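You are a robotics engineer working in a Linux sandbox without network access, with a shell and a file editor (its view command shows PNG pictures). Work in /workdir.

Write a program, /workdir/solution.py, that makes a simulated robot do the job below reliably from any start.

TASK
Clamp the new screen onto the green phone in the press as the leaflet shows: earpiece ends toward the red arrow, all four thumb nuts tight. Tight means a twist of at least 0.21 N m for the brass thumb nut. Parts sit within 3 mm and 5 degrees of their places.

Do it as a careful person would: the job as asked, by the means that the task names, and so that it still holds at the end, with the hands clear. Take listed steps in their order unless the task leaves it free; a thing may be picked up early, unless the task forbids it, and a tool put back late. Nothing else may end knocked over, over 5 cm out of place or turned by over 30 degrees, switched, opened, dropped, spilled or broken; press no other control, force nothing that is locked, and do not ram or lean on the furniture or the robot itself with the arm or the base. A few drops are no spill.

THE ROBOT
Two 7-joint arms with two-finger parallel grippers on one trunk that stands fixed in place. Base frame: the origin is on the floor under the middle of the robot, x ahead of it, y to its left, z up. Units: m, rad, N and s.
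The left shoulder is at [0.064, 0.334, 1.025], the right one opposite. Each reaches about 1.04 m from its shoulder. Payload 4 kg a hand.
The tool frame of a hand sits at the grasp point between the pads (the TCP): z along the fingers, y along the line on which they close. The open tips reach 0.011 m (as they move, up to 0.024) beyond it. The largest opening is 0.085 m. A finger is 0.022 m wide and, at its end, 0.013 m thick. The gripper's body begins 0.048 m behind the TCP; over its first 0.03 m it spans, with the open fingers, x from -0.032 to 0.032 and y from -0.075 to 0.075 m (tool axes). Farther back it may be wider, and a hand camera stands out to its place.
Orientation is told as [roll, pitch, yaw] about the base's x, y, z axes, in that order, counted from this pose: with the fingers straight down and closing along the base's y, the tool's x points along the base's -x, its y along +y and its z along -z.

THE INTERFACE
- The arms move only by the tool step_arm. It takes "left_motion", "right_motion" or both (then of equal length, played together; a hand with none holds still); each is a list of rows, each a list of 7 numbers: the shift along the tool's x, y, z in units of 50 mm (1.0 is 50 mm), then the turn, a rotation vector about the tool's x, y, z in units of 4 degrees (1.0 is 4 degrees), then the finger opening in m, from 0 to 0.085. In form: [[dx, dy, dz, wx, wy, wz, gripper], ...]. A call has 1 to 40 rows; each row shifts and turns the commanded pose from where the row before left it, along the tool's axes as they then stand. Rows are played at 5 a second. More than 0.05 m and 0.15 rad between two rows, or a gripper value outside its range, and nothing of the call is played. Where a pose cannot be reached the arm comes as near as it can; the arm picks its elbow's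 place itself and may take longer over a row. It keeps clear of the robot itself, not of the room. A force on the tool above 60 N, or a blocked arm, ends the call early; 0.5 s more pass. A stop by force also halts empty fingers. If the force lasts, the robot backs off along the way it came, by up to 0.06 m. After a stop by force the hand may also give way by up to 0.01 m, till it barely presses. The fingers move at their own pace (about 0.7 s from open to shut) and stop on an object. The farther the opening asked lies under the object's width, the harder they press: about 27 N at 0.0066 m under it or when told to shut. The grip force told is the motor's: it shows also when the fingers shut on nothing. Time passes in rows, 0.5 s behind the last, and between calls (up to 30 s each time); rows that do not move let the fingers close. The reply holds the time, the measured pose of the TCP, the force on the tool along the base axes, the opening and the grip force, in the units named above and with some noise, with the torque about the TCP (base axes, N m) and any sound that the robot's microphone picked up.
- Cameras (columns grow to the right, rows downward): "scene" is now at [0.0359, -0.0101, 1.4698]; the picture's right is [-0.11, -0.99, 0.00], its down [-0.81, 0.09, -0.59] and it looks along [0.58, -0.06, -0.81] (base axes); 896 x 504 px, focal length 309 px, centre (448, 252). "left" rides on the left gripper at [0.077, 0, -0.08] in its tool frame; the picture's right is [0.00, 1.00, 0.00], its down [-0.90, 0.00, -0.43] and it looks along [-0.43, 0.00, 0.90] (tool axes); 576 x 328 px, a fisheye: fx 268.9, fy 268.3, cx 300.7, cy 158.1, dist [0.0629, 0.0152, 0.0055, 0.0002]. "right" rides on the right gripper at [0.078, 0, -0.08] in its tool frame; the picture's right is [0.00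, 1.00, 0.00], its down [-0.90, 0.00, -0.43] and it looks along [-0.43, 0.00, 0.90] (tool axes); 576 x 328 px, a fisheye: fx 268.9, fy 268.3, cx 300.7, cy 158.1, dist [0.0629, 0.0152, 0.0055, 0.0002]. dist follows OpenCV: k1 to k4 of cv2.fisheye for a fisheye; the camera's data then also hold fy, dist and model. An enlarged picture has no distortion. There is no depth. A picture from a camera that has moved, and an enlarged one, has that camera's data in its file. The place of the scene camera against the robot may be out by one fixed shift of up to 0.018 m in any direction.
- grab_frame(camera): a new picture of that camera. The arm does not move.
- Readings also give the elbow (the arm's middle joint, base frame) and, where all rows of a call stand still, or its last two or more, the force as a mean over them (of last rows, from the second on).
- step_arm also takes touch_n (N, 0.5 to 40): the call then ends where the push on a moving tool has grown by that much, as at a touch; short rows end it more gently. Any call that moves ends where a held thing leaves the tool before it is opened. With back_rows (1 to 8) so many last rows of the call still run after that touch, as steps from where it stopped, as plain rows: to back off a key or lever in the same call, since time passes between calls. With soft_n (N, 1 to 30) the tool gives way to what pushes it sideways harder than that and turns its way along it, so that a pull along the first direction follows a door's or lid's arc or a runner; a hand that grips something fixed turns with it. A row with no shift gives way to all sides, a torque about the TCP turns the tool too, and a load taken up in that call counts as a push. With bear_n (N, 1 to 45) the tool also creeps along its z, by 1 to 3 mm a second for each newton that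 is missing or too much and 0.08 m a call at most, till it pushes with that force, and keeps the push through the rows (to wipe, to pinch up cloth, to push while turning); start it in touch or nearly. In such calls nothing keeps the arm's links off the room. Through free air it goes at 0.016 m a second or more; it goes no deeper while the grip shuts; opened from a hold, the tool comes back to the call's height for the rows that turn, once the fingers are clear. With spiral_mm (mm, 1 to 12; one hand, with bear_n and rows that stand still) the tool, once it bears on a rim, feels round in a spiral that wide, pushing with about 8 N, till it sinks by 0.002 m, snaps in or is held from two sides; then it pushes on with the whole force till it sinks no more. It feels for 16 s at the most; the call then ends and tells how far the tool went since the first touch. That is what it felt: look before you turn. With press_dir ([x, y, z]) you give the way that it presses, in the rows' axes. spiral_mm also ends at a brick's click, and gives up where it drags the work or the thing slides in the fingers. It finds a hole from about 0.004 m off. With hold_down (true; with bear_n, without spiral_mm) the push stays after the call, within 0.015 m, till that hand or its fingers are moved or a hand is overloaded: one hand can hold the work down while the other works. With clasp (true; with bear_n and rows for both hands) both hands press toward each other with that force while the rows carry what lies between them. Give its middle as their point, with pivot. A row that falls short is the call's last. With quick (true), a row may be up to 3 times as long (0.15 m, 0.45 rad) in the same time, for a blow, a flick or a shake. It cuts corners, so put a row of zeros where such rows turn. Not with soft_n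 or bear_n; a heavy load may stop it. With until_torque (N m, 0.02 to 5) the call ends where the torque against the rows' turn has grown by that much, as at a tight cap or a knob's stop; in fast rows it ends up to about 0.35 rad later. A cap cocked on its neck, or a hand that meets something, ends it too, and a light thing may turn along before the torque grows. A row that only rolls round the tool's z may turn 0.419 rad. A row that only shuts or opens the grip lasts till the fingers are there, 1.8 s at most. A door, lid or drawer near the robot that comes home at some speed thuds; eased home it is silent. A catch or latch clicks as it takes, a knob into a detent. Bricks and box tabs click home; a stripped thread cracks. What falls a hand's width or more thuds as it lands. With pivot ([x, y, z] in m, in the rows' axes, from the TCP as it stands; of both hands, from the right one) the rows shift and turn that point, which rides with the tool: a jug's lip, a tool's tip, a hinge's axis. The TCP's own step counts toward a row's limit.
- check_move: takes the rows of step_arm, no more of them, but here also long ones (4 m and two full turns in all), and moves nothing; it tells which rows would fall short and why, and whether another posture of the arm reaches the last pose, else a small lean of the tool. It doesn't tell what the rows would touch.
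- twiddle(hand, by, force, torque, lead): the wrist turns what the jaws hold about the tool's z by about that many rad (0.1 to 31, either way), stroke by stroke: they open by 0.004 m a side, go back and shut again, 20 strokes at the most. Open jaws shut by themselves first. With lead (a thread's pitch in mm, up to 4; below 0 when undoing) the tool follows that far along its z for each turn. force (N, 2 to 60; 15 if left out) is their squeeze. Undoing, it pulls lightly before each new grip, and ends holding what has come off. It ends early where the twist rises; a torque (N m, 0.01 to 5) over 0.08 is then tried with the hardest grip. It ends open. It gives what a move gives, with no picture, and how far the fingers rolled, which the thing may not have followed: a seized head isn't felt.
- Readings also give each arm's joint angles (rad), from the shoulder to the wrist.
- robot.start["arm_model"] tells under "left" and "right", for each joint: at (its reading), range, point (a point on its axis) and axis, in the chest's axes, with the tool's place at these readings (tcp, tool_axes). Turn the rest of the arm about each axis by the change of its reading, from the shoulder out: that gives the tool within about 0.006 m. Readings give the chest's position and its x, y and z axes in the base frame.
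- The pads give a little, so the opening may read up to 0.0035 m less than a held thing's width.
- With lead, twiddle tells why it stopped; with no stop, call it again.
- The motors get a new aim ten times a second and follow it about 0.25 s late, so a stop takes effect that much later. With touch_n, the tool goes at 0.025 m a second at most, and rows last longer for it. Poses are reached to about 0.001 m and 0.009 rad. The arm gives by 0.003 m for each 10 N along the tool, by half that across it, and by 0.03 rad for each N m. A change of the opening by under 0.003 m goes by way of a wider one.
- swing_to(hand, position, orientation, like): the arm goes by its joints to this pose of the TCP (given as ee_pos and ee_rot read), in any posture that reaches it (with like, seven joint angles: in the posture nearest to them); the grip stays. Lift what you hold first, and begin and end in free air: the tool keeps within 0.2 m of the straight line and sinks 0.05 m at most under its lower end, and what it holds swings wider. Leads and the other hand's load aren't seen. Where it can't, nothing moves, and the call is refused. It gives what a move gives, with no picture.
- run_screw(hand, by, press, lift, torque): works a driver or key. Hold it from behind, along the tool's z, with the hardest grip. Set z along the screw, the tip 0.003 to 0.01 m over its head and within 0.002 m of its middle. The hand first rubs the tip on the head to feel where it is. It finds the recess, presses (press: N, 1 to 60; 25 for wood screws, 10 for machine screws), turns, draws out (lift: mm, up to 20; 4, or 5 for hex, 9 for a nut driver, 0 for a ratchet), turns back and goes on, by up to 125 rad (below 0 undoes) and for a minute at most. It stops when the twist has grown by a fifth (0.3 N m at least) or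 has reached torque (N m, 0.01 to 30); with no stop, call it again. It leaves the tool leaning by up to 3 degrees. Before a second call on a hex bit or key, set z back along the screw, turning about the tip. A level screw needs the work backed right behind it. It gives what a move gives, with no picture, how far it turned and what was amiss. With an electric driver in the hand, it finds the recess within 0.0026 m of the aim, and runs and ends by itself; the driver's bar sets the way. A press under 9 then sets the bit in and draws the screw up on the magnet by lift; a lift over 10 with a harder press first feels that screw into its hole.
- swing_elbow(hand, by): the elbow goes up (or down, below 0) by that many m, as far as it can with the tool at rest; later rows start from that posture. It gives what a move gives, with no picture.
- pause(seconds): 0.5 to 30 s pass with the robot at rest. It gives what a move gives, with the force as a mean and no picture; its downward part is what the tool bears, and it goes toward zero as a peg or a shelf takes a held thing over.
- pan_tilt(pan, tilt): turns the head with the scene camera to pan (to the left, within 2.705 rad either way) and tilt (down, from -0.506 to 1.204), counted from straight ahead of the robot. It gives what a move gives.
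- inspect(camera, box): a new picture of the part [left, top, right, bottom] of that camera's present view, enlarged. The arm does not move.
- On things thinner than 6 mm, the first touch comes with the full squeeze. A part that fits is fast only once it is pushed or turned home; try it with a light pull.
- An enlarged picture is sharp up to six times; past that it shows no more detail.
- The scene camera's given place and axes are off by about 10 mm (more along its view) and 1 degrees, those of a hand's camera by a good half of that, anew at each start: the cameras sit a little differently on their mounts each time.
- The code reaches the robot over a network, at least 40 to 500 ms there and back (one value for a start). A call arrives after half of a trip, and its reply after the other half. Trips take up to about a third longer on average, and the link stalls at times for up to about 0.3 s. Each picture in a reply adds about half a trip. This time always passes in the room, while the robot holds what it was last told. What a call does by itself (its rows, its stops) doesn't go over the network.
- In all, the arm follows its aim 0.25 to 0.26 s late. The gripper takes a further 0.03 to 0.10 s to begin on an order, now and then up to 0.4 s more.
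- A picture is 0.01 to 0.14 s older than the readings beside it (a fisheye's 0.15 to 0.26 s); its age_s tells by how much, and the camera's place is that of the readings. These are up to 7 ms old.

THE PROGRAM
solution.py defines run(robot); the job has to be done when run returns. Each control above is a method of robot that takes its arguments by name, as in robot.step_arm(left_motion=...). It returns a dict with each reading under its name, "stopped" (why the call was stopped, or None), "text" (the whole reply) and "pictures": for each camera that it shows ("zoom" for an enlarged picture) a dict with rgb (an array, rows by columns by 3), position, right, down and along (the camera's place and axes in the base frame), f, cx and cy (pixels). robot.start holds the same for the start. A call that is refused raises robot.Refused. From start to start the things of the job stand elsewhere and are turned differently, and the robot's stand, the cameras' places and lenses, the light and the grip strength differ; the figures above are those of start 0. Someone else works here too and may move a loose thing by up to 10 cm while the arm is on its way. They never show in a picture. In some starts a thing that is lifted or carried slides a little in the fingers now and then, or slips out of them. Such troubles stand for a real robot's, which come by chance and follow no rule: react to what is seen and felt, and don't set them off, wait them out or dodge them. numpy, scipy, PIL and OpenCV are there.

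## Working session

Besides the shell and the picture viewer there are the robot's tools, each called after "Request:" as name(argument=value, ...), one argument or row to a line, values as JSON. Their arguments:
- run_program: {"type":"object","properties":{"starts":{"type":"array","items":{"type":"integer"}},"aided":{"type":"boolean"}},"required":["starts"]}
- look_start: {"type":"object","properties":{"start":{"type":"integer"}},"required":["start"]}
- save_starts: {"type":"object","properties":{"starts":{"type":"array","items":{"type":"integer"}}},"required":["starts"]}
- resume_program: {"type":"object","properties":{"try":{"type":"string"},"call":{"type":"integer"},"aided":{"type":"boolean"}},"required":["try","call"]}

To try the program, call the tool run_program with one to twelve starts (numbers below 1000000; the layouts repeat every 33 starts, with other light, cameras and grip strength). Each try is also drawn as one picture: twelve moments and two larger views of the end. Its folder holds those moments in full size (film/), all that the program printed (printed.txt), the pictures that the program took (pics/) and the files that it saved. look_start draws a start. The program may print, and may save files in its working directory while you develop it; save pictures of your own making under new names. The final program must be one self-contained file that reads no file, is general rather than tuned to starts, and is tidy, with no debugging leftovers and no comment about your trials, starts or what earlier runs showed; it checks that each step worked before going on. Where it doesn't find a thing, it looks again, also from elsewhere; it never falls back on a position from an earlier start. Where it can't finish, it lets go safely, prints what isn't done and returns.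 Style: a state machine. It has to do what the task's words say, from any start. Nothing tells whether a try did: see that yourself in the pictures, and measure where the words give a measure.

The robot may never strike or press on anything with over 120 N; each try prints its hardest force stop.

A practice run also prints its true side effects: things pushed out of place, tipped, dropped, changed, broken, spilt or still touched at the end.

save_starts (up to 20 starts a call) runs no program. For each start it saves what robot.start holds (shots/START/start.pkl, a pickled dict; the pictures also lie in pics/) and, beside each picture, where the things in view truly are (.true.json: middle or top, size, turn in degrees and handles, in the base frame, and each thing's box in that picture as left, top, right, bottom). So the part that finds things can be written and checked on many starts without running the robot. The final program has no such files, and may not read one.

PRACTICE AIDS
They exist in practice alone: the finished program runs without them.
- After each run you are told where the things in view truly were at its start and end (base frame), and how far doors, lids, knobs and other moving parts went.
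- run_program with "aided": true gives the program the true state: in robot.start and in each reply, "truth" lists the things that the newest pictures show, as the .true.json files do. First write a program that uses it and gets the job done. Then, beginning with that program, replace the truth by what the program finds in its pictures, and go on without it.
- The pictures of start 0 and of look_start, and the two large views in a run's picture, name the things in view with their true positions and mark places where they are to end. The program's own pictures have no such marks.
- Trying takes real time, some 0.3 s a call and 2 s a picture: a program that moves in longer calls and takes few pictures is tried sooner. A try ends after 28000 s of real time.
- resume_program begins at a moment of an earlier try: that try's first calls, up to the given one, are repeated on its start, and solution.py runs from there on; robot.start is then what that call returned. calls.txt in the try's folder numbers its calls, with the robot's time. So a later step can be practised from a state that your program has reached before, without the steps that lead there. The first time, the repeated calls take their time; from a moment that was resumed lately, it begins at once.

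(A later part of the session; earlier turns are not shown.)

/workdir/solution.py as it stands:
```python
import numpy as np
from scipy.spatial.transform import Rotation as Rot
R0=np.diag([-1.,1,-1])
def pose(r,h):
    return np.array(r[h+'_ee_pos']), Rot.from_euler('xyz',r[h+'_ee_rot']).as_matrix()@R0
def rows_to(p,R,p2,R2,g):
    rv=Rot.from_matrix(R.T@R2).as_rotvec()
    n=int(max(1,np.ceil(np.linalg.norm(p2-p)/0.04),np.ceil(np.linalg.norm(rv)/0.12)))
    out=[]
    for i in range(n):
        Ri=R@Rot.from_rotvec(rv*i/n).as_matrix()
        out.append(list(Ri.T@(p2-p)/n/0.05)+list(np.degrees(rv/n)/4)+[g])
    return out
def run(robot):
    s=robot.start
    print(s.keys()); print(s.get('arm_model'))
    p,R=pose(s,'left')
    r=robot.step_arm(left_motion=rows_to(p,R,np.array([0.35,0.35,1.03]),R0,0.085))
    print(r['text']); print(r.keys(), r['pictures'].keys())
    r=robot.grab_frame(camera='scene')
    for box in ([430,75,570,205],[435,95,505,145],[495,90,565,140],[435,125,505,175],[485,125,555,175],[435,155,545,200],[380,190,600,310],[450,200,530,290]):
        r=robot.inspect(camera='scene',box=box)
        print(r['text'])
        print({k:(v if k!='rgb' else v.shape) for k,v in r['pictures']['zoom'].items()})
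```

View /workdir/pics/m0.png

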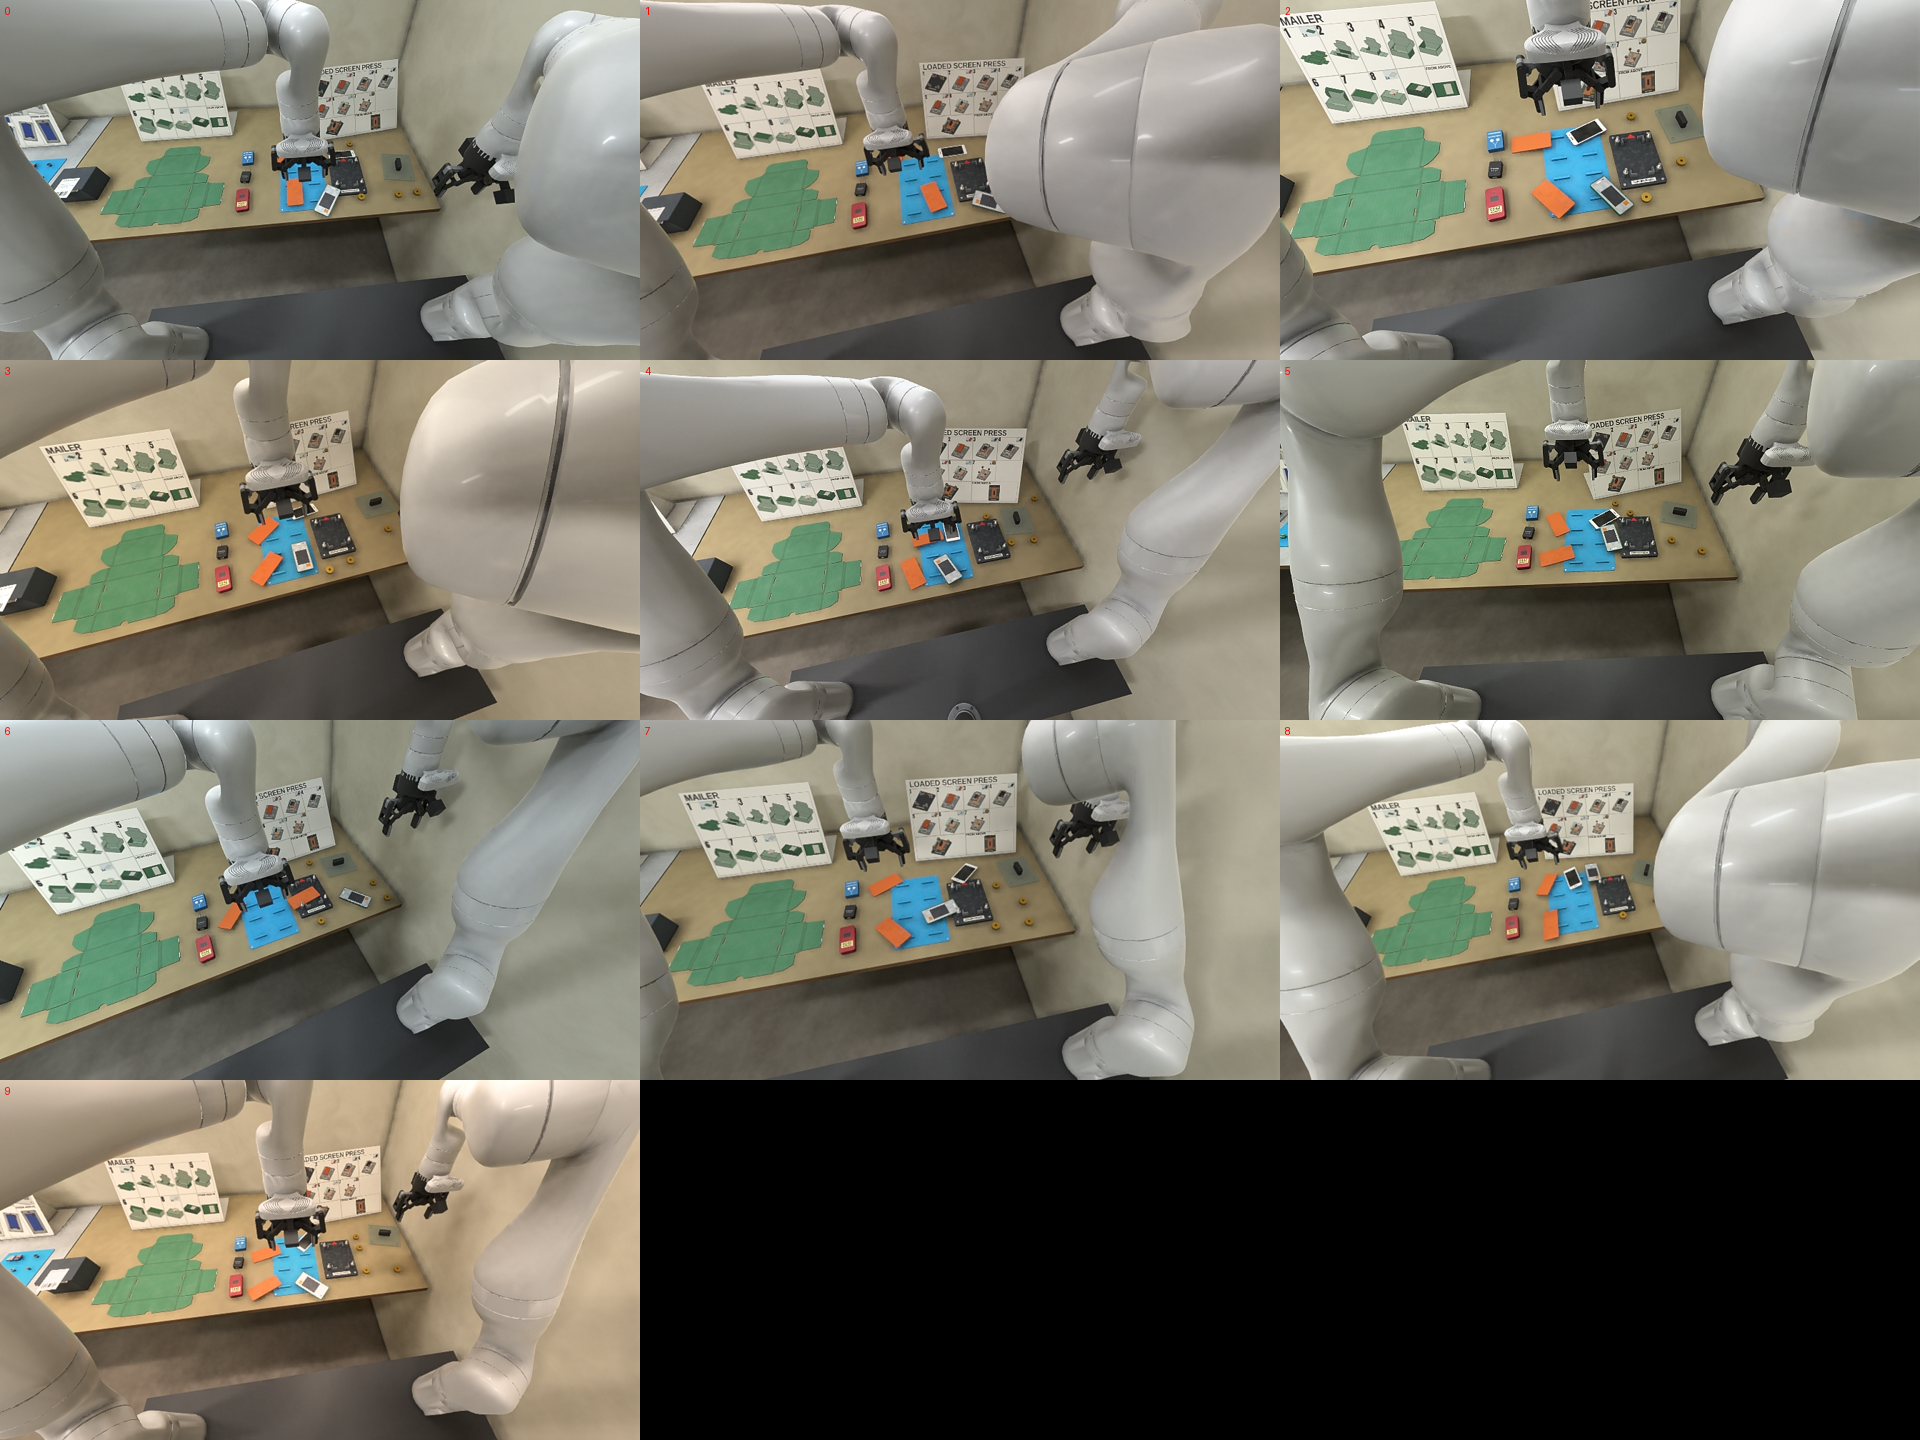

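```bash
mkdir -p /workdir/dev; cd /workdir; cat > dev/base0.py <<'EOF'
import numpy as np, pickle, time
from scipy.spatial.transform import Rotation as Rot
np.set_printoptions(precision=4,suppress=True,linewidth=160)
R0=np.diag([-1.,1,-1])
def Rz(d): return Rot.from_euler('z',d,degrees=True).as_matrix()
def Ry(d): return Rot.from_euler('y',d,degrees=True).as_matrix()
def Rx(d): return Rot.from_euler('x',d,degrees=True).as_matrix()
def pose(r,h):
    return np.array(r[h+'_ee_pos']), Rot.from_euler('xyz',r[h+'_ee_rot']).as_matrix()@R0
def rows_to(p,R,p2,R2,g,step=0.04):
    rv=Rot.from_matrix(R.T@R2).as_rotvec()
    n=int(max(1,np.ceil(np.linalg.norm(p2-p)/step),np.ceil(np.linalg.norm(rv)/0.12)))
    out=[]
    for i in range(n):
        Ri=R@Rot.from_rotvec(rv*i/n).as_matrix()
        out.append([float(v) for v in list(Ri.T@(p2-p)/n/0.05)+list(np.degrees(rv/n)/4)+[g]])
    return out
class A:
    def __init__(s,robot):
        s.robot=robot; s.r=robot.start; s.log=[]; s.g={'left':0.085,'right':0.085}
    def go(s,h,p,R=R0,g=None,step=0.04,**k):
        if g is not None: s.g[h]=g
        p0,Rr=pose(s.r,h)
        s.r=s.robot.step_arm(**{h+'_motion':rows_to(p0,Rr,np.array(p,float),R,s.g[h],step)},**k)
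        s.rep(h)
        return s.r
    def rows(s,h,rows,**k):
        s.r=s.robot.step_arm(**{h+'_motion':rows},**k); s.rep(h); return s.r
    def rep(s,h):
        r=s.r
        print('t',r['time_s'],h,r[h+'_ee_pos'],r[h+'_ee_rot'],'F',r[h+'_ft_force'],'T',r[h+'_wrist_torque'],'w',r[h+'_gripper_width'],r[h+'_finger_force'],'q',r[h+'_joint angles'],'elb',r[h+'_elbow'],r['stopped'])
        extra=[l for l in r['text'].split('\n') if not l.startswith(('time_s','left_','right_','chest','head pan','left joints','right joints'))]
        if extra: print('   >>',extra)
    def pic(s,cam,box=None,tag=''):
        r=s.robot.grab_frame(camera=cam) if box is None else s.robot.inspect(camera=cam,box=box)
        p=r['pictures'][cam if box is None else 'zoom']
        s.log.append(dict(cam=cam,box=box,tag=tag,pic=p,r={k:v for k,v in s.r.items() if k!='pictures'},rr={k:v for k,v in r.items() if k!='pictures'}))
        return p
    def save(s,name='log.pkl'):
        pickle.dump(s.log,open(name,'wb'))
EOF
cat dev/base0.py > solution.py; cat >> solution.py <<'EOF'
def run(robot):
    a=A(robot)
    a.go('left',[0.35,0.35,1.03])
    def show():
        p=a.pic('right'); pp,R=pose(a.r,'right')
        C=np.array([p['right'],p['down'],p['along']]).T
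        print('   cam in tool',R.T@(p['position']-pp)*1000, Rot.from_matrix(R.T@C).as_euler('xyz',degrees=True), 'cam',p['position'], a.log[-1]['rr'].keys())
    a.go('right',[0.55,-0.2,1.05]); show()
    for i in range(3):
        a.r=robot.pause(seconds=5); a.rep('right'); show()
    a.go('right',[0.56,-0.16,0.92]); show()
    a.pic('right',[100,20,500,250])
    a.pic('right',[0,0,576,328])
    a.go('right',[0.56,-0.16,0.85]); show()
    a.pic('right',[100,20,500,250])
    a.go('right',[0.56,-0.16,0.92]); show()
    a.go('right',[0.59,-0.16,0.92],Rz(90)@R0); show()
    a.pic('right',[100,20,500,250])
    a.go('right',[0.59,-0.16,0.92],R0); show()
    a.go('right',[0.59,-0.16,0.92],Rz(-90)@R0); show()
    a.pic('right',[100,20,500,250])
    a.go('right',[0.56,-0.16,0.92]); show()
    a.pic('scene')
    a.save()
EOF
```

```text
(no output)
```

Request:
run_program(
  starts=[0],
  aided=true,
)

```text
start 0: the program ran to its end; ended at 42 s after 29 calls; force stops 0; side effects: none; picture: runs/004_start0/film.png
truly, at the start (base frame, m): orange rubber pad middle [0.515, 0.048, 0.753], turned -89.0 degrees; screenless green phone middle [0.465, -0.073, 0.755], turned -120.0 degrees; white-edged new screen middle [0.696, -0.161, 0.748], turned -180.0 degrees; orange rubber pad middle [0.701, 0.096, 0.75], turned 95.0 degrees; clear press plate middle [0.605, -0.386, 0.757], turned -99.0 degrees; brass thumb nut middle [0.755, -0.209, 0.747], turned 131.0 degrees; brass thumb nut middle [0.469, -0.42, 0.747], turned 179.0 degrees; brass thumb nut middle [0.468, -0.203, 0.747], turned 161.0 degrees; brass thumb nut middle [0.466, -0.346, 0.747], turned 31.0 degrees; flip phone middle [0.5, 0.245, 0.748], turned -86.0 degrees; travel charger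 middle [0.619, 0.244, 0.748], turned -96.0 degrees
truly, at the end (base frame, m): orange rubber pad middle [0.515, 0.048, 0.753], turned -89.0 degrees; screenless green phone middle [0.465, -0.073, 0.755], turned -120.0 degrees; white-edged new screen middle [0.696, -0.161, 0.748], turned -180.0 degrees; orange rubber pad middle [0.701, 0.096, 0.75], turned 95.0 degrees; clear press plate middle [0.605, -0.386, 0.757], turned -99.0 degrees; brass thumb nut middle [0.755, -0.209, 0.747], turned 131.0 degrees; brass thumb nut middle [0.469, -0.42, 0.747], turned 179.0 degrees; brass thumb nut middle [0.468, -0.203, 0.747], turned 161.0 degrees; brass thumb nut middle [0.466, -0.346, 0.747], turned 31.0 degrees; mailer right front ear middle [0.461, 0.43, 0.741], turned to -0.0 degrees (shut 90.0, open 0.0); flip phone middle [0.5, 0.245, 0.748], turned -86.0 degrees; mailer right inner wall middle [0.545, 0.359, 0.741], turned to 0.0 degrees (shut 90.0, open 0.0); mailer right wall top middle [0.545, 0.39, 0.741], turned to 0.0 degrees (shut 90.0, open 0.0); mailer right outer wall middle [0.545, 0.423, 0.741], turned to -0.0 degrees (shut 90.0, open 0.0); mailer front wall middle [0.46, 0.545, 0.741], turned to 0.0 degrees (shut 90.0, open 0.0); leaflet middle [0.916, -0.239, 0.873], turned -83.0 degrees
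truly, parts that move: mailer right front ear turns from 90 (shut) to 0 (open) degrees: -0 at the start, -0 to -0 on the way, -0 at the end; mailer right inner wall turns from 90 (shut) to 0 (open) degrees: 0 at the start, 0 to 0 on the way, 0 at the end; mailer right wall top turns from 90 (shut) to 0 (open) degrees: 0 at the start, 0 to 0 on the way, 0 at the end; mailer right outer wall turns from 90 (shut) to 0 (open) degrees: -0 at the start, -0 to -0 on the way, -0 at the end; mailer front wall turns from 90 (shut) to 0 (open) degrees: 0 at the start, 0 to 0 on the way, 0 at the end
-2.78] elb [0.2689, -0.053, 1.2673] None
   cam in tool [ 78.2782   1.4782 -79.6218] [-25.505   -0.0786  89.9212] cam [ 0.4812 -0.16    1.0012] dict_keys(['stopped', 'text', 'taken', 'truth'])
t 28.1 right [0.5612, -0.1595, 0.8508] [0.0, 0.001, 0.001] F [-0.4, -0.4, 0.2] T [0.04, -0.01, 0.03] w 0.0853 0.1 q [-2.26, -1.033, -1.906, 1.459, -0.983, 1.347, -2.724] elb [0.2813, -0.0381, 1.2353] None
   cam in tool [ 78.8791   0.5788 -79.6212] [-25.4923  -0.0501  90.0623] cam [ 0.4824 -0.159   0.9305] dict_keys(['stopped', 'text', 'taken', 'truth'])
t 29.6 right [0.5619, -0.1586, 0.9186] [0.001, -0.001, -0.008] F [0.2, 0.1, -0.5] T [0.01, -0.01, -0.01] w 0.0853 0.0 q [-2.253, -0.942, -1.854, 1.375, -0.899, 1.461, -2.793] elb [0.2628, -0.0563, 1.2676] None
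   cam in tool [ 79.4249   0.5454 -81.379 ] [-25.5503   0.0284  89.962 ] cam [ 0.4824 -0.1575  0.9999] dict_keys(['stopped', 'text', 'taken', 'truth'])
t 33.5 right [0.5869, -0.1604, 0.9206] [-0.002, 0.0, 1.573] F [-0.1, 0.1, 0.6] T [0.01, -0.03, -0.02] w 0.0853 0.1 q [-2.405, -0.843, -2.178, 1.274, -0.679, 1.354, -1.37] elb [0.2828, -0.1056, 1.3013] None
   cam in tool [ 76.8987   0.5097 -79.9012] [-25.589    0.1478  89.902 ] cam [ 0.5864 -0.2373  1.0005] dict_keys(['stopped', 'text', 'taken', 'truth'])
t 37.2 right [0.5911, -0.1585, 0.9215] [0.006, 0.003, 0.0] F [0.3, -0.9, -0.1] T [0.01, 0.02, 0.0] w 0.0853 0.1 q [-2.33, -0.977, -1.881, 1.25, -0.915, 1.51, -2.822] elb [0.2908, -0.0659, 1.2546] None
   cam in tool [ 78.536    0.1714 -78.5651] [-25.52    -0.2685  90.052 ] cam [ 0.5128 -0.1588  1.0003] dict_keys(['stopped', 'text', 'taken', 'truth'])
t 39.4 right [0.5884, -0.161, 0.9191] [0.0, -0.001, -0.428] F [0.1, 0.1, 0.0] T [-0.05, -0.05, -0.02] w 0.0853 0.1 q [-2.339, -1.403, -1.121, 1.262, -1.539, 2.049, -3.065] elb [0.3438, -0.0238, 1.0906] None
   >> ['right hand out of reach, approached as far as the arm can: row 5 (row 5: joint 6, 7 at its end (1 is at the shoulder); short by 0.001 m and 0.105 rad)']
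   cam in tool [ 77.8574   1.7055 -80.6779] [-25.4619   0.0276  90.0682] cam [ 0.5182 -0.1271  0.9997] dict_keys(['stopped', 'text', 'taken', 'truth'])
t 41.2 right [0.5603, -0.1578, 0.9207] [0.003, -0.002, 0.008] F [0.5, 0.3, -0.6] T [0.02, 0.01, -0.01] w 0.0853 0.1 q [-2.229, -1.257, -1.337, 1.372, -1.299, 1.852, -2.601] elb [0.3, -0.0075, 1.1494] None
   cam in tool [ 78.3439   0.0682 -80.057 ] [-25.4288  -0.0677  90.1335] cam [ 0.4818 -0.1586  1.0006] dict_keys(['stopped', 'text', 'taken', 'truth'])
```

```bash
cd /workdir; cat runs/004_start0/printed.txt | cut -c1-260; ls runs/004_start0 runs/004_start0/pics; python3 -c "
from PIL import Image
import glob
fs=sorted(glob.glob('runs/004_start0/pics/*zoom.png'))
W=Image.new('RGB',(1792,1512))
for k,f in enumerate(fs):
    i=Image.open(f); print(f,i.size,open(f[:-3]+'json').read()); W.paste(i,((k%2)*896,(k//2)*504))
W.save('pics/z.png')
"
```

```text
t 5.4 left [0.3496, 0.3514, 1.0269] [-0.002, 0.001, 0.0] F [0.6, 0.1, -0.6] T [0.01, 0.0, 0.01] w 0.0849 0.0 q [1.299, -0.136, 1.271, 1.96, 0.136, 1.225, 3.063] elb [0.0592, 0.3818, 1.4433] None
t 7.6 right [0.5486, -0.1991, 1.0469] [-0.002, 0.004, 0.001] F [0.3, -0.3, -0.6] T [0.05, -0.04, -0.01] w 0.0853 0.0 q [-2.32, -0.778, -1.782, 1.189, -0.761, 1.705, -2.806] elb [0.2564, -0.1019, 1.3228] None
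   cam in tool [ 77.0204  -1.1827 -79.6904] [-25.5053   0.0517  89.9904] cam [ 0.4719 -0.2002  1.1269] dict_keys(['stopped', 'text', 'taken', 'truth'])
t 13.4 right [0.5501, -0.2006, 1.0474] [0.0, -0.001, 0.003] F [0.5, -0.3, 0.0] T [-0.01, 0.0, 0.02] w 0.0853 0.1 q [-2.32, -0.775, -1.778, 1.194, -0.763, 1.7, -2.801] elb [0.2519, -0.1003, 1.3227] None
   cam in tool [ 78.8211  -0.2633 -80.0789] [-25.3701   0.0626  90.1279] cam [ 0.4712 -0.2011  1.1274] dict_keys(['stopped', 'text', 'taken', 'truth'])
t 19.2 right [0.5501, -0.2006, 1.0474] [0.0, -0.001, 0.003] F [-0.4, 0.2, 0.5] T [0.02, 0.03, 0.05] w 0.0853 0.1 q [-2.32, -0.775, -1.778, 1.194, -0.763, 1.7, -2.801] elb [0.2519, -0.1003, 1.3227] None
   cam in tool [ 78.8211  -0.2633 -80.0789] [-25.3701   0.0626  90.1279] cam [ 0.4712 -0.2011  1.1274] dict_keys(['stopped', 'text', 'taken', 'truth'])
t 24.9 right [0.5501, -0.2006, 1.0474] [0.0, -0.001, 0.003] F [-0.2, 0.8, 0.3] T [0.01, 0.0, 0.0] w 0.0853 0.1 q [-2.32, -0.775, -1.778, 1.194, -0.763, 1.7, -2.801] elb [0.2519, -0.1003, 1.3227] None
   cam in tool [ 78.8211  -0.2633 -80.0789] [-25.3701   0.0597  90.1279] cam [ 0.4712 -0.2011  1.1274] dict_keys(['stopped', 'text', 'taken', 'truth'])
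t 26.6 right [0.5594, -0.1614, 0.9215] [0.0, 0.001, 0.001] F [0.2, -0.2, 1.1] T [0.0, 0.01, 0.03] w 0.0853 0.0 q [-2.253, -0.942, -1.843, 1.372, -0.899, 1.473, -2.78] elb [0.2689, -0.053, 1.2673] None
   cam in tool [ 78.2782   1.4782 -79.6218] [-25.505   -0.0786  89.9212] cam [ 0.4812 -0.16    1.0012] dict_keys(['stopped', 'text', 'taken', 'truth'])
t 28.1 right [0.5612, -0.1595, 0.8508] [0.0, 0.001, 0.001] F [-0.4, -0.4, 0.2] T [0.04, -0.01, 0.03] w 0.0853 0.1 q [-2.26, -1.033, -1.906, 1.459, -0.983, 1.347, -2.724] elb [0.2813, -0.0381, 1.2353] None
   cam in tool [ 78.8791   0.5788 -79.6212] [-25.4923  -0.0501  90.0623] cam [ 0.4824 -0.159   0.9305] dict_keys(['stopped', 'text', 'taken', 'truth'])
t 29.6 right [0.5619, -0.1586, 0.9186] [0.001, -0.001, -0.008] F [0.2, 0.1, -0.5] T [0.01, -0.01, -0.01] w 0.0853 0.0 q [-2.253, -0.942, -1.854, 1.375, -0.899, 1.461, -2.793] elb [0.2628, -0.0563, 1.2676] None
   cam in tool [ 79.4249   0.5454 -81.379 ] [-25.5503   0.0284  89.962 ] cam [ 0.4824 -0.1575  0.9999] dict_keys(['stopped', 'text', 'taken', 'truth'])
t 33.5 right [0.5869, -0.1604, 0.9206] [-0.002, 0.0, 1.573] F [-0.1, 0.1, 0.6] T [0.01, -0.03, -0.02] w 0.0853 0.1 q [-2.405, -0.843, -2.178, 1.274, -0.679, 1.354, -1.37] elb [0.2828, -0.1056, 1.3013] None
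   cam in tool [ 76.8987   0.5097 -79.9012] [-25.589    0.1478  89.902 ] cam [ 0.5864 -0.2373  1.0005] dict_keys(['stopped', 'text', 'taken', 'truth'])
t 37.2 right [0.5911, -0.1585, 0.9215] [0.006, 0.003, 0.0] F [0.3, -0.9, -0.1] T [0.01, 0.02, 0.0] w 0.0853 0.1 q [-2.33, -0.977, -1.881, 1.25, -0.915, 1.51, -2.822] elb [0.2908, -0.0659, 1.2546] None
   cam in tool [ 78.536    0.1714 -78.5651] [-25.52    -0.2685  90.052 ] cam [ 0.5128 -0.1588  1.0003] dict_keys(['stopped', 'text', 'taken', 'truth'])
t 39.4 right [0.5884, -0.161, 0.9191] [0.0, -0.001, -0.428] F [0.1, 0.1, 0.0] T [-0.05, -0.05, -0.02] w 0.0853 0.1 q [-2.339, -1.403, -1.121, 1.262, -1.539, 2.049, -3.065] elb [0.3438, -0.0238, 1.0906] None
   >> ['right hand out of reach, approached as far as the arm can: row 5 (row 5: joint 6, 7 at its end (1 is at the shoulder); short by 0.001 m and 0.105 rad)']
   cam in tool [ 77.8574   1.7055 -80.6779] [-25.4619   0.0276  90.0682] cam [ 0.5182 -0.1271  0.9997] dict_keys(['stopped', 'text', 'taken', 'truth'])
t 41.2 right [0.5603, -0.1578, 0.9207] [0.003, -0.002, 0.008] F [0.5, 0.3, -0.6] T [0.02, 0.01, -0.01] w 0.0853 0.1 q [-2.229, -1.257, -1.337, 1.372, -1.299, 1.852, -2.601] elb [0.3, -0.0075, 1.1494] None
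   cam in tool [ 78.3439   0.0682 -80.057 ] [-25.4288  -0.0677  90.1335] cam [ 0.4818 -0.1586  1.0006] dict_keys(['stopped', 'text', 'taken', 'truth'])
runs/004_start0:
calls.txt
film
film.png
log.pkl
pics
printed.txt
solution.py

runs/004_start0/pics:
000_left.json
000_left.png
000_right.json
000_right.png
000_scene.json
000_scene.png
004_right.json
004_right.png
007_right.json
007_right.png
010_right.json
010_right.png
013_right.json
013_right.png
015_right.json
015_right.png
016_zoom.json
016_zoom.png
017_zoom.json
017_zoom.png
019_right.json
019_right.png
020_zoom.json
020_zoom.png
022_right.json
022_right.png
025_right.json
025_right.png
026_zoom.json
026_zoom.png
028_right.json
028_right.png
031_right.json
031_right.png
032_zoom.json
032_zoom.png
034_right.json
034_right.png
035_scene.json
035_scene.png
runs/004_start0/pics/016_zoom.png (576, 576) {"position": [0.4811, -0.1601, 1.0014], "right": [-0.0023, 1.0, -0.0009], "down": [0.9028, 0.0025, 0.4301], "along": [0.4301, 0.0002, -0.9028], "f": 303.9, "cx": 289.2, "cy": 324.3, "age_s": 0.154}
runs/004_start0/pics/017_zoom.png (576, 576) {"position": [0.4811, -0.1601, 1.0014], "right": [-0.0022, 1.0, -0.0006], "down": [0.9027, 0.0023, 0.4303], "along": [0.4303, 0.0004, -0.9027], "f": 134.3, "cx": 287.8, "cy": 287.8, "age_s": 0.181}
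runs/004_start0/pics/020_zoom.png (576, 576) {"position": [0.4823, -0.1588, 0.9307], "right": [-0.0001, 1.0, -0.0008], "down": [0.9029, 0.0005, 0.43], "along": [0.43, -0.0006, -0.9029], "f": 303.9, "cx": 289.2, "cy": 324.3, "age_s": 0.171}
runs/004_start0/pics/026_zoom.png (576, 576) {"position": [0.5864, -0.2377, 1.0002], "right": [-1.0, -0.0035, 0.0016], "down": [-0.0025, 0.9023, 0.4311], "along": [-0.0029, 0.4311, -0.9023], "f": 303.9, "cx": 289.2, "cy": 324.3, "age_s": 0.175}
runs/004_start0/pics/032_zoom.png (576, 576) {"position": [0.5182, -0.1272, 0.9999], "right": [0.4161, 0.9093, 0.001], "down": [0.8204, -0.3759, 0.4307], "along": [0.392, -0.1784, -0.9025], "f": 303.9, "cx": 289.2, "cy": 324.3, "age_s": 0.177}
```

View /workdir/pics/z.png

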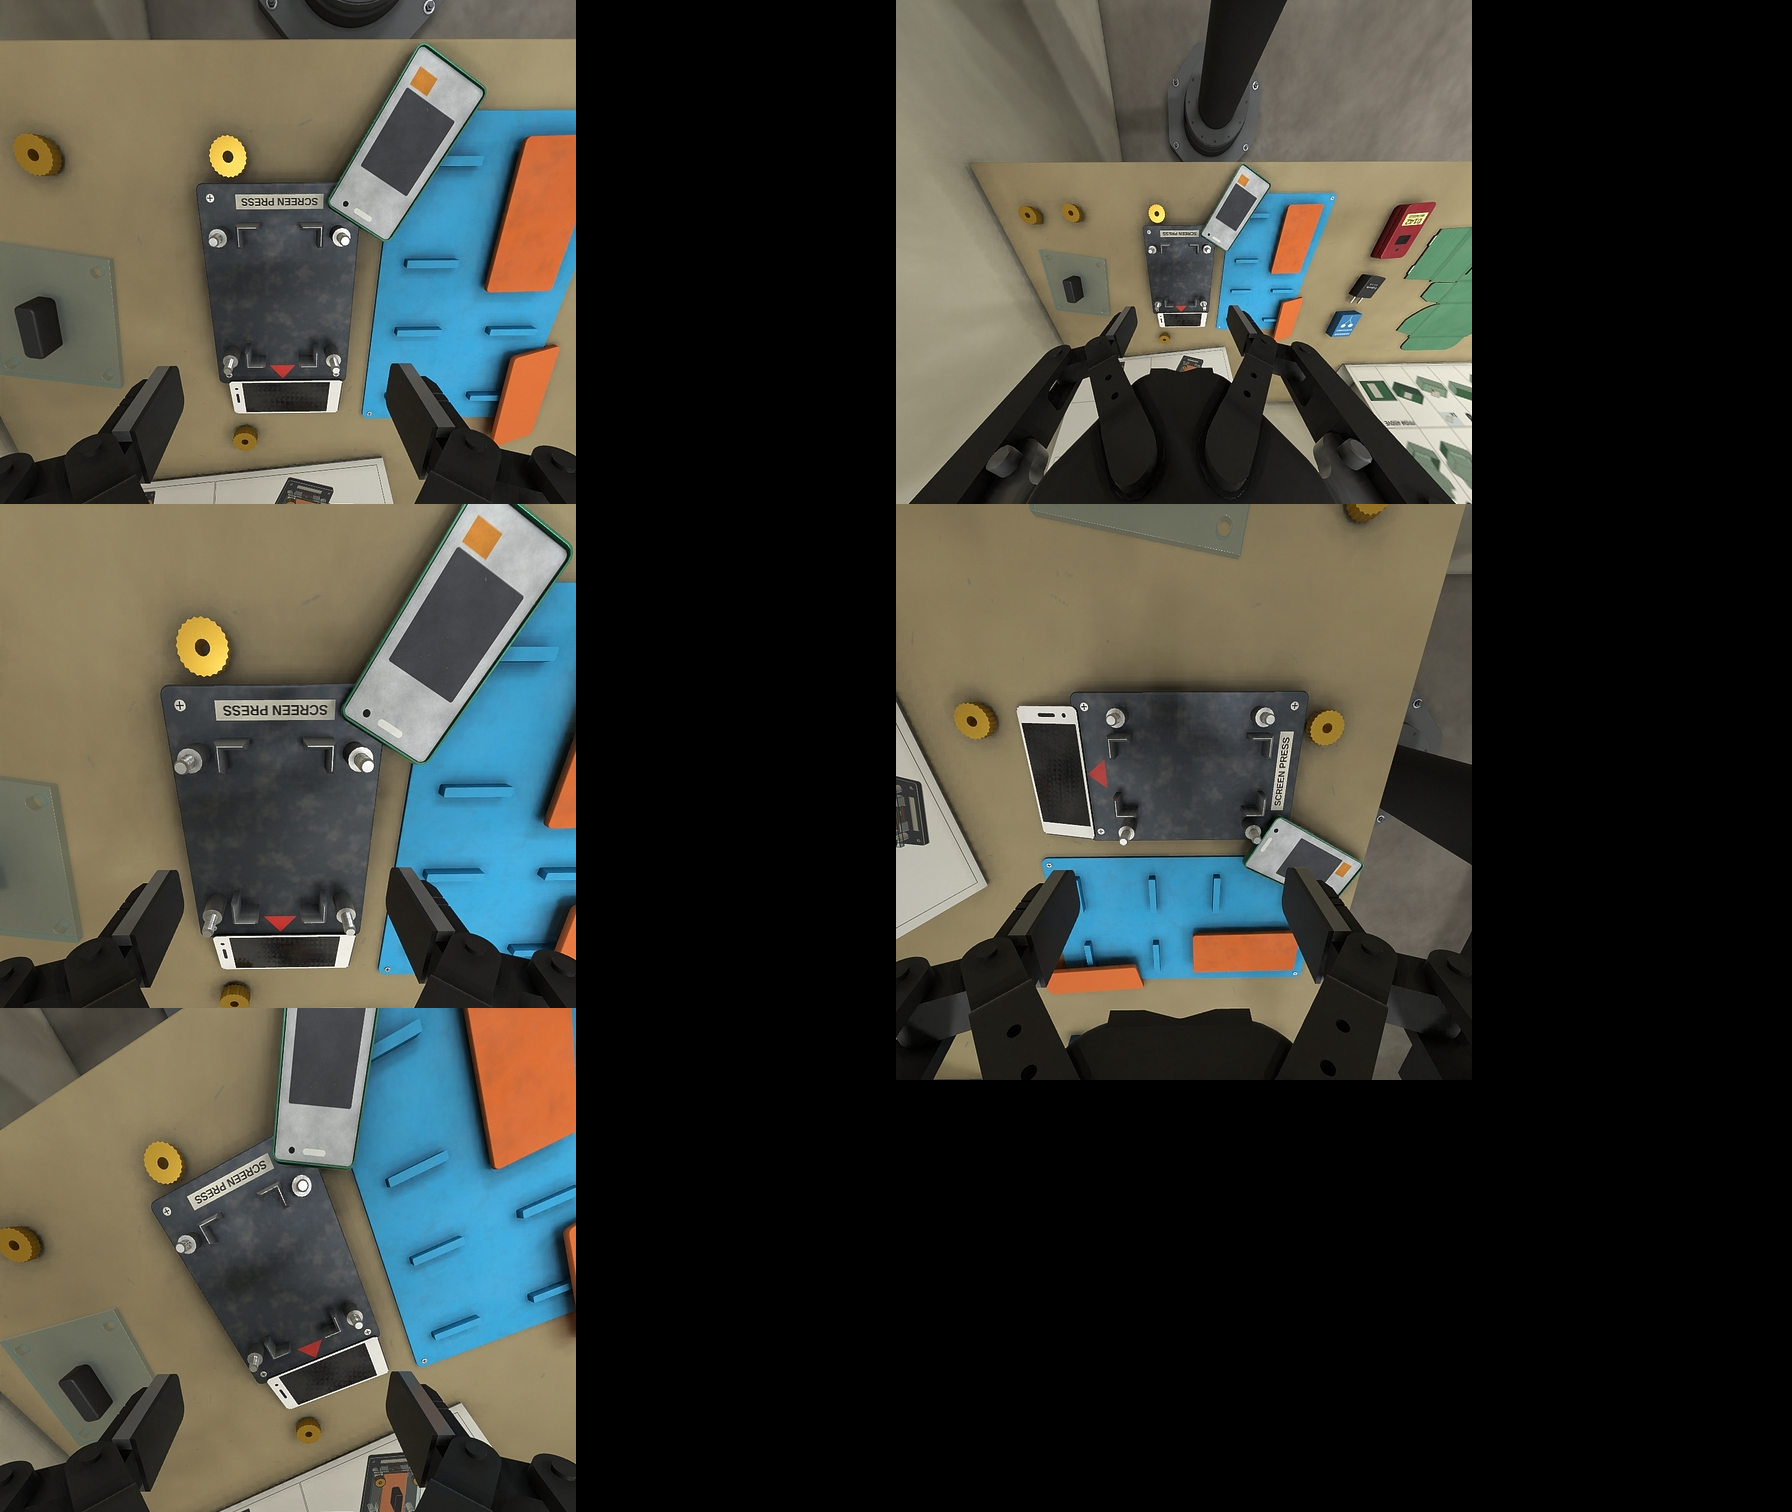

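```bash
cd /workdir; cat >> dev/base0.py <<'EOF'

MOUNT_P={'right':np.array([0.078,0,-0.08]),'left':np.array([0.077,0,-0.08])}
MOUNT_R=Rot.from_euler('xyz',[-25.5,0,90],degrees=True).as_matrix()
def fish_px(Xc):
    r=np.hypot(Xc[:,0],Xc[:,1]); th=np.arctan2(r,Xc[:,2])
    td=th*(1+0.0629*th**2+0.0152*th**4+0.0055*th**6+0.0002*th**8)
    s=td/np.maximum(r,1e-9)
    return np.c_[300.7+268.9*Xc[:,0]*s,158.1+268.3*Xc[:,1]*s]
class Kin:
    def __init__(s,m,chest):
        s.q0=np.array(m['at']); s.pt=np.array(m['point']); s.ax=np.array(m['axis']); s.ax/=np.linalg.norm(s.ax,axis=1)[:,None]
        s.tcp=np.array(m['tcp']); s.R=np.array(m['tool_axes']).T; s.lim=np.array(m['range']); s.chest=np.array(chest)
    def fk(s,q):
        R=np.eye(3); t=np.zeros(3); P=[];Ax=[]
        for i in range(7):
            P.append(R@s.pt[i]+t); Ax.append(R@s.ax[i])
            Ri=Rot.from_rotvec(s.ax[i]*(q[i]-s.q0[i])).as_matrix()
            t=t+R@(s.pt[i]-Ri@s.pt[i]); R=R@Ri
        return R@s.tcp+t+s.chest,R@s.R,np.array(P)+s.chest,np.array(Ax)
    def ik(s,p,R,q,q3=0.0):
        q=np.array(q,float)
        for it in range(100):
            pp,RR,P,Ax=s.fk(q)
            e=np.r_[p-pp,Rot.from_matrix(R@RR.T).as_rotvec(),q3-q[2]]
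            J=np.vstack([np.cross(Ax,pp-P).T,Ax.T,np.eye(7)[2]])
            d=J.T@np.linalg.solve(J@J.T+1e-4*np.eye(7),e)
            q+=d*min(1,0.4/np.abs(d).max())
            if np.abs(e).max()<1e-4: break
        q[6]=(q[6]+np.pi)%(2*np.pi)-np.pi
        return q,np.abs(e).max()
def swing(a,h,p,R):
    k=Kin(a.robot.start['arm_model'][h],a.robot.start['chest position'])
    p=np.array(p,float)
    az=np.arctan2(p[1]-(0.33 if h=='left' else -0.33),p[0]-0.06)
    q,e=k.ik(p,R,[az if h=='right' else -az,0.6,0,1.3,0,1.2,0])
    print('like',q,e)
    a.r=a.robot.swing_to(hand=h,position=list(map(float,p)),orientation=list(map(float,Rot.from_matrix(R@R0.T).as_euler('xyz'))),like=list(map(float,q)))
    a.rep(h)
def zoom(a,h,centre,rad,tag=''):
    p,R=pose(a.r,h)
    C=R@MOUNT_R; c=p+R@MOUNT_P[h]
    ang=np.linspace(0,2*np.pi,16)
    X=np.array(centre)+rad*np.c_[np.cos(ang),np.sin(ang),0*ang]
    u=fish_px((X-c)@C)
    box=[max(0,int(u[:,0].min())),max(0,int(u[:,1].min())),min(576,int(u[:,0].max())),min(328,int(u[:,1].max()))]
    pic=a.pic(h,box,tag)
    Cc=np.array([pic['right'],pic['down'],pic['along']]).T
    Rt=Cc@MOUNT_R.T; pt=pic['position']-Rt@MOUNT_P[h]
    print('   zoom',tag,box,'f',pic['f'],'tool from cam',pt,Rot.from_matrix(Rt@R0.T).as_euler('xyz'))
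    return pic
def still(a,h,n=2): a.rows(h,[[0,0,0,0,0,0,a.g[h]]]*n)
EOF
cat dev/base0.py > solution.py; cat >> solution.py <<'EOF'
def run(robot):
    a=A(robot)
    a.go('left',[0.35,0.35,1.03])
    h='right'
    swing(a,h,[0.45,-0.2,1.05],Rz(180)@R0)
    a.pic(h,[40,0,560,300],'over')
    c=np.array([0.59,-0.16,0.752])
    for yaw,pitch,roll,dz,back in [(180,0,0,.14,.03),(180,20,0,.12,.0),(135,-10,15,.12,.03),(90,0,0,.12,.03),(60,15,-15,.12,0.02),(130,0,0,.2,.03),(225,0,-15,.12,.03),(270,0,0,.12,.03),(330,10,0,.12,.03)]:
        R=Rz(yaw)@Ry(pitch)@Rx(roll)@R0
        cam=R@MOUNT_R
        pos=c-cam@np.array([0,-0.15,1])*(dz+0.08)-R@MOUNT_P[h]
        a.go(h,pos,R); still(a,h)
        zoom(a,h,c,0.11,'press')
    a.go(h,[0.56,-0.16,0.87],Rz(270)@R0); still(a,h)
    zoom(a,h,[0.645,-0.125,0.765],0.03,'bracket')
    zoom(a,h,[0.535,-0.195,0.765],0.03,'bracket')
    a.go(h,[0.47,-0.13,0.85],Rz(270)@R0); still(a,h)
    zoom(a,h,[0.465,-0.073,0.755],0.07,'phone')
    zoom(a,h,[0.43,-0.11,0.755],0.025,'phone')
    a.go(h,[0.68,-0.2,0.85],Rz(270)@R0); still(a,h)
    zoom(a,h,[0.696,-0.161,0.748],0.07,'screen')
    a.go(h,[0.6,-0.39,0.87],Rz(270)@R0); still(a,h)
    zoom(a,h,[0.605,-0.386,0.748],0.1,'plate')
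    a.go(h,[0.47,-0.346,0.83],Rz(270)@R0); still(a,h)
    zoom(a,h,[0.466,-0.346,0.75],0.03,'nut')
    a.go(h,[0.52,-0.275,0.83],Rz(270)@R0)
    for g in (0.085,0.072,0.062,0.052,0.036,0.024,0.0):
        a.go(h,[0.52,-0.275,0.775],Rz(270)@R0,g); still(a,h,4)
        a.rows(h,[[0,0,0.04,0,0,0,g]]*16,touch_n=3)
        a.r=robot.pause(seconds=0.5); a.rep(h)
        zoom(a,h,[0.52,-0.275,0.75],0.06,'touch%g'%g)
    a.go(h,[0.52,-0.275,0.9],Rz(270)@R0)
    a.save()
EOF
```

```text
(no output)
```

Request:
run_program(
  starts=[0],
)

```text
start 0: the program ran to its end; ended at 108 s after 84 calls; force stops 0; side effects: none; picture: runs/005_start0/film.png
truly, at the start (base frame, m): orange rubber pad middle [0.515, 0.048, 0.753], turned -89.0 degrees; screenless green phone middle [0.465, -0.073, 0.755], turned -120.0 degrees; white-edged new screen middle [0.696, -0.161, 0.748], turned -180.0 degrees; orange rubber pad middle [0.701, 0.096, 0.75], turned 95.0 degrees; clear press plate middle [0.605, -0.386, 0.757], turned -99.0 degrees; brass thumb nut middle [0.755, -0.209, 0.747], turned 131.0 degrees; brass thumb nut middle [0.469, -0.42, 0.747], turned 179.0 degrees; brass thumb nut middle [0.468, -0.203, 0.747], turned 161.0 degrees; brass thumb nut middle [0.466, -0.346, 0.747], turned 31.0 degrees; flip phone middle [0.5, 0.245, 0.748], turned -86.0 degrees; travel charger middle [0.619, 0.244, 0.748], turned -96.0 degrees
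truly, at the end (base frame, m): orange rubber pad middle [0.515, 0.048, 0.753], turned -89.0 degrees; screenless green phone middle [0.465, -0.073, 0.755], turned -120.0 degrees; white-edged new screen middle [0.696, -0.161, 0.748], turned -180.0 degrees; orange rubber pad middle [0.701, 0.096, 0.75], turned 95.0 degrees; clear press plate middle [0.605, -0.386, 0.757], turned -99.0 degrees; brass thumb nut middle [0.755, -0.209, 0.747], turned 131.0 degrees; brass thumb nut middle [0.469, -0.42, 0.747], turned 179.0 degrees; brass thumb nut middle [0.468, -0.203, 0.747], turned 161.0 degrees; brass thumb nut middle [0.466, -0.346, 0.747], turned 31.0 degrees; mailer right front ear middle [0.461, 0.43, 0.741], turned to -0.0 degrees (shut 90.0, open 0.0); flip phone middle [0.5, 0.245, 0.748], turned -86.0 degrees; mailer right inner wall middle [0.545, 0.359, 0.741], turned to 0.0 degrees (shut 90.0, open 0.0); mailer right wall top middle [0.545, 0.39, 0.741], turned to 0.0 degrees (shut 90.0, open 0.0); mailer right outer wall middle [0.545, 0.423, 0.741], turned to -0.0 degrees (shut 90.0, open 0.0); mailer front wall middle [0.46, 0.545, 0.741], turned to 0.0 degrees (shut 90.0, open 0.0); travel charger middle [0.619, 0.244, 0.748], turned -96.0 degrees
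truly, parts that move: mailer right front ear turns from 90 (shut) to 0 (open) degrees: -0 at the start, -0 to -0 on the way, -0 at the end; mailer right inner wall turns from 90 (shut) to 0 (open) degrees: 0 at the start, 0 to 0 on the way, 0 at the end; mailer right wall top turns from 90 (shut) to 0 (open) degrees: 0 at the start, 0 to 0 on the way, 0 at the end; mailer right outer wall turns from 90 (shut) to 0 (open) degrees: -0 at the start, -0 to -0 on the way, -0 at the end; mailer front wall turns from 90 (shut) to 0 (open) degrees: 0 at the start, 0 to 0 on the way, 0 at the end
ight [0.5206, -0.274, 0.7761] [0.001, 0.0, -1.574] F [-0.1, -0.3, 0.7] T [0.01, 0.01, -0.02] w 0.0242 0.2 q [-0.082, 0.754, -0.304, 1.782, 0.344, 0.656, 1.148] elb [0.3469, -0.3568, 1.3333] None
t 99.0 right [0.5208, -0.2764, 0.7643] [0.001, 0.0, -1.574] F [0.2, 0.0, 0.6] T [-0.01, -0.01, -0.01] w 0.0242 0.1 q [-0.079, 0.777, -0.295, 1.785, 0.354, 0.628, 1.141] elb [0.3507, -0.357, 1.3246] stopped in row 7 (right hand): the force on the tool changed by as much as was asked; the commanded pose now lies on the row's line, as far along as the tool got
   >> ["stopped in row 7 (right hand): the force on the tool changed by as much as was asked; the commanded pose now lies on the row's line, as far along as the tool got"]
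t 100.1 right [0.5208, -0.2764, 0.7643] [0.001, 0.0, -1.574] F [0.1, 0.0, -0.1] T [-0.01, -0.01, 0.01] w 0.0242 0.0 q [-0.077, 0.777, -0.293, 1.787, 0.354, 0.628, 1.141] elb [0.3507, -0.357, 1.3246] None
   zoom touch0.024 [168, 86, 427, 300] f 516.5 tool from cam [ 0.5195 -0.2752  0.7641] [ 0.0031 -0.0001 -1.5742]
t 101.5 right [0.519, -0.2728, 0.7744] [0.001, 0.0, -1.574] F [-0.3, 0.4, -0.6] T [-0.02, 0.03, 0.02] w 0.0002 19.6 q [-0.079, 0.754, -0.304, 1.785, 0.346, 0.653, 1.143] elb [0.3446, -0.3577, 1.3342] None
t 103.0 right [0.519, -0.2729, 0.7744] [0.001, 0.0, -1.574] F [-0.5, 0.7, -0.2] T [0.0, 0.01, -0.01] w 0.0002 19.7 q [-0.079, 0.754, -0.304, 1.785, 0.346, 0.653, 1.143] elb [0.3446, -0.3577, 1.3342] None
t 105.1 right [0.5191, -0.274, 0.7635] [0.001, 0.0, -1.574] F [0.8, -0.9, 1.3] T [0.02, 0.0, -0.03] w 0.0002 19.8 q [-0.075, 0.775, -0.295, 1.791, 0.356, 0.625, 1.138] elb [0.3487, -0.356, 1.3258] stopped in row 8 (right hand): the force on the tool changed by as much as was asked; the commanded pose now lies on the row's line, as far along as the tool got
   >> ["stopped in row 8 (right hand): the force on the tool changed by as much as was asked; the commanded pose now lies on the row's line, as far along as the tool got"]
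t 106.2 right [0.519, -0.274, 0.7635] [0.001, 0.0, -1.574] F [-0.7, -0.3, 0.2] T [-0.01, -0.01, 0.0] w 0.0002 20.1 q [-0.075, 0.775, -0.293, 1.792, 0.356, 0.625, 1.136] elb [0.3487, -0.356, 1.3258] None
   zoom touch0 [172, 93, 430, 303] f 517.0 tool from cam [ 0.5198 -0.2748  0.7651] [ 0.0024 -0.0007 -1.574 ]
t 108.0 right [0.5207, -0.2756, 0.9013] [-0.001, 0.0, -1.566] F [0.4, -0.2, 0.6] T [0.01, -0.01, 0.01] w 0.0002 20.0 q [-0.15, 0.553, -0.403, 1.656, 0.251, 0.983, 1.237] elb [0.2741, -0.368, 1.3877] None
```

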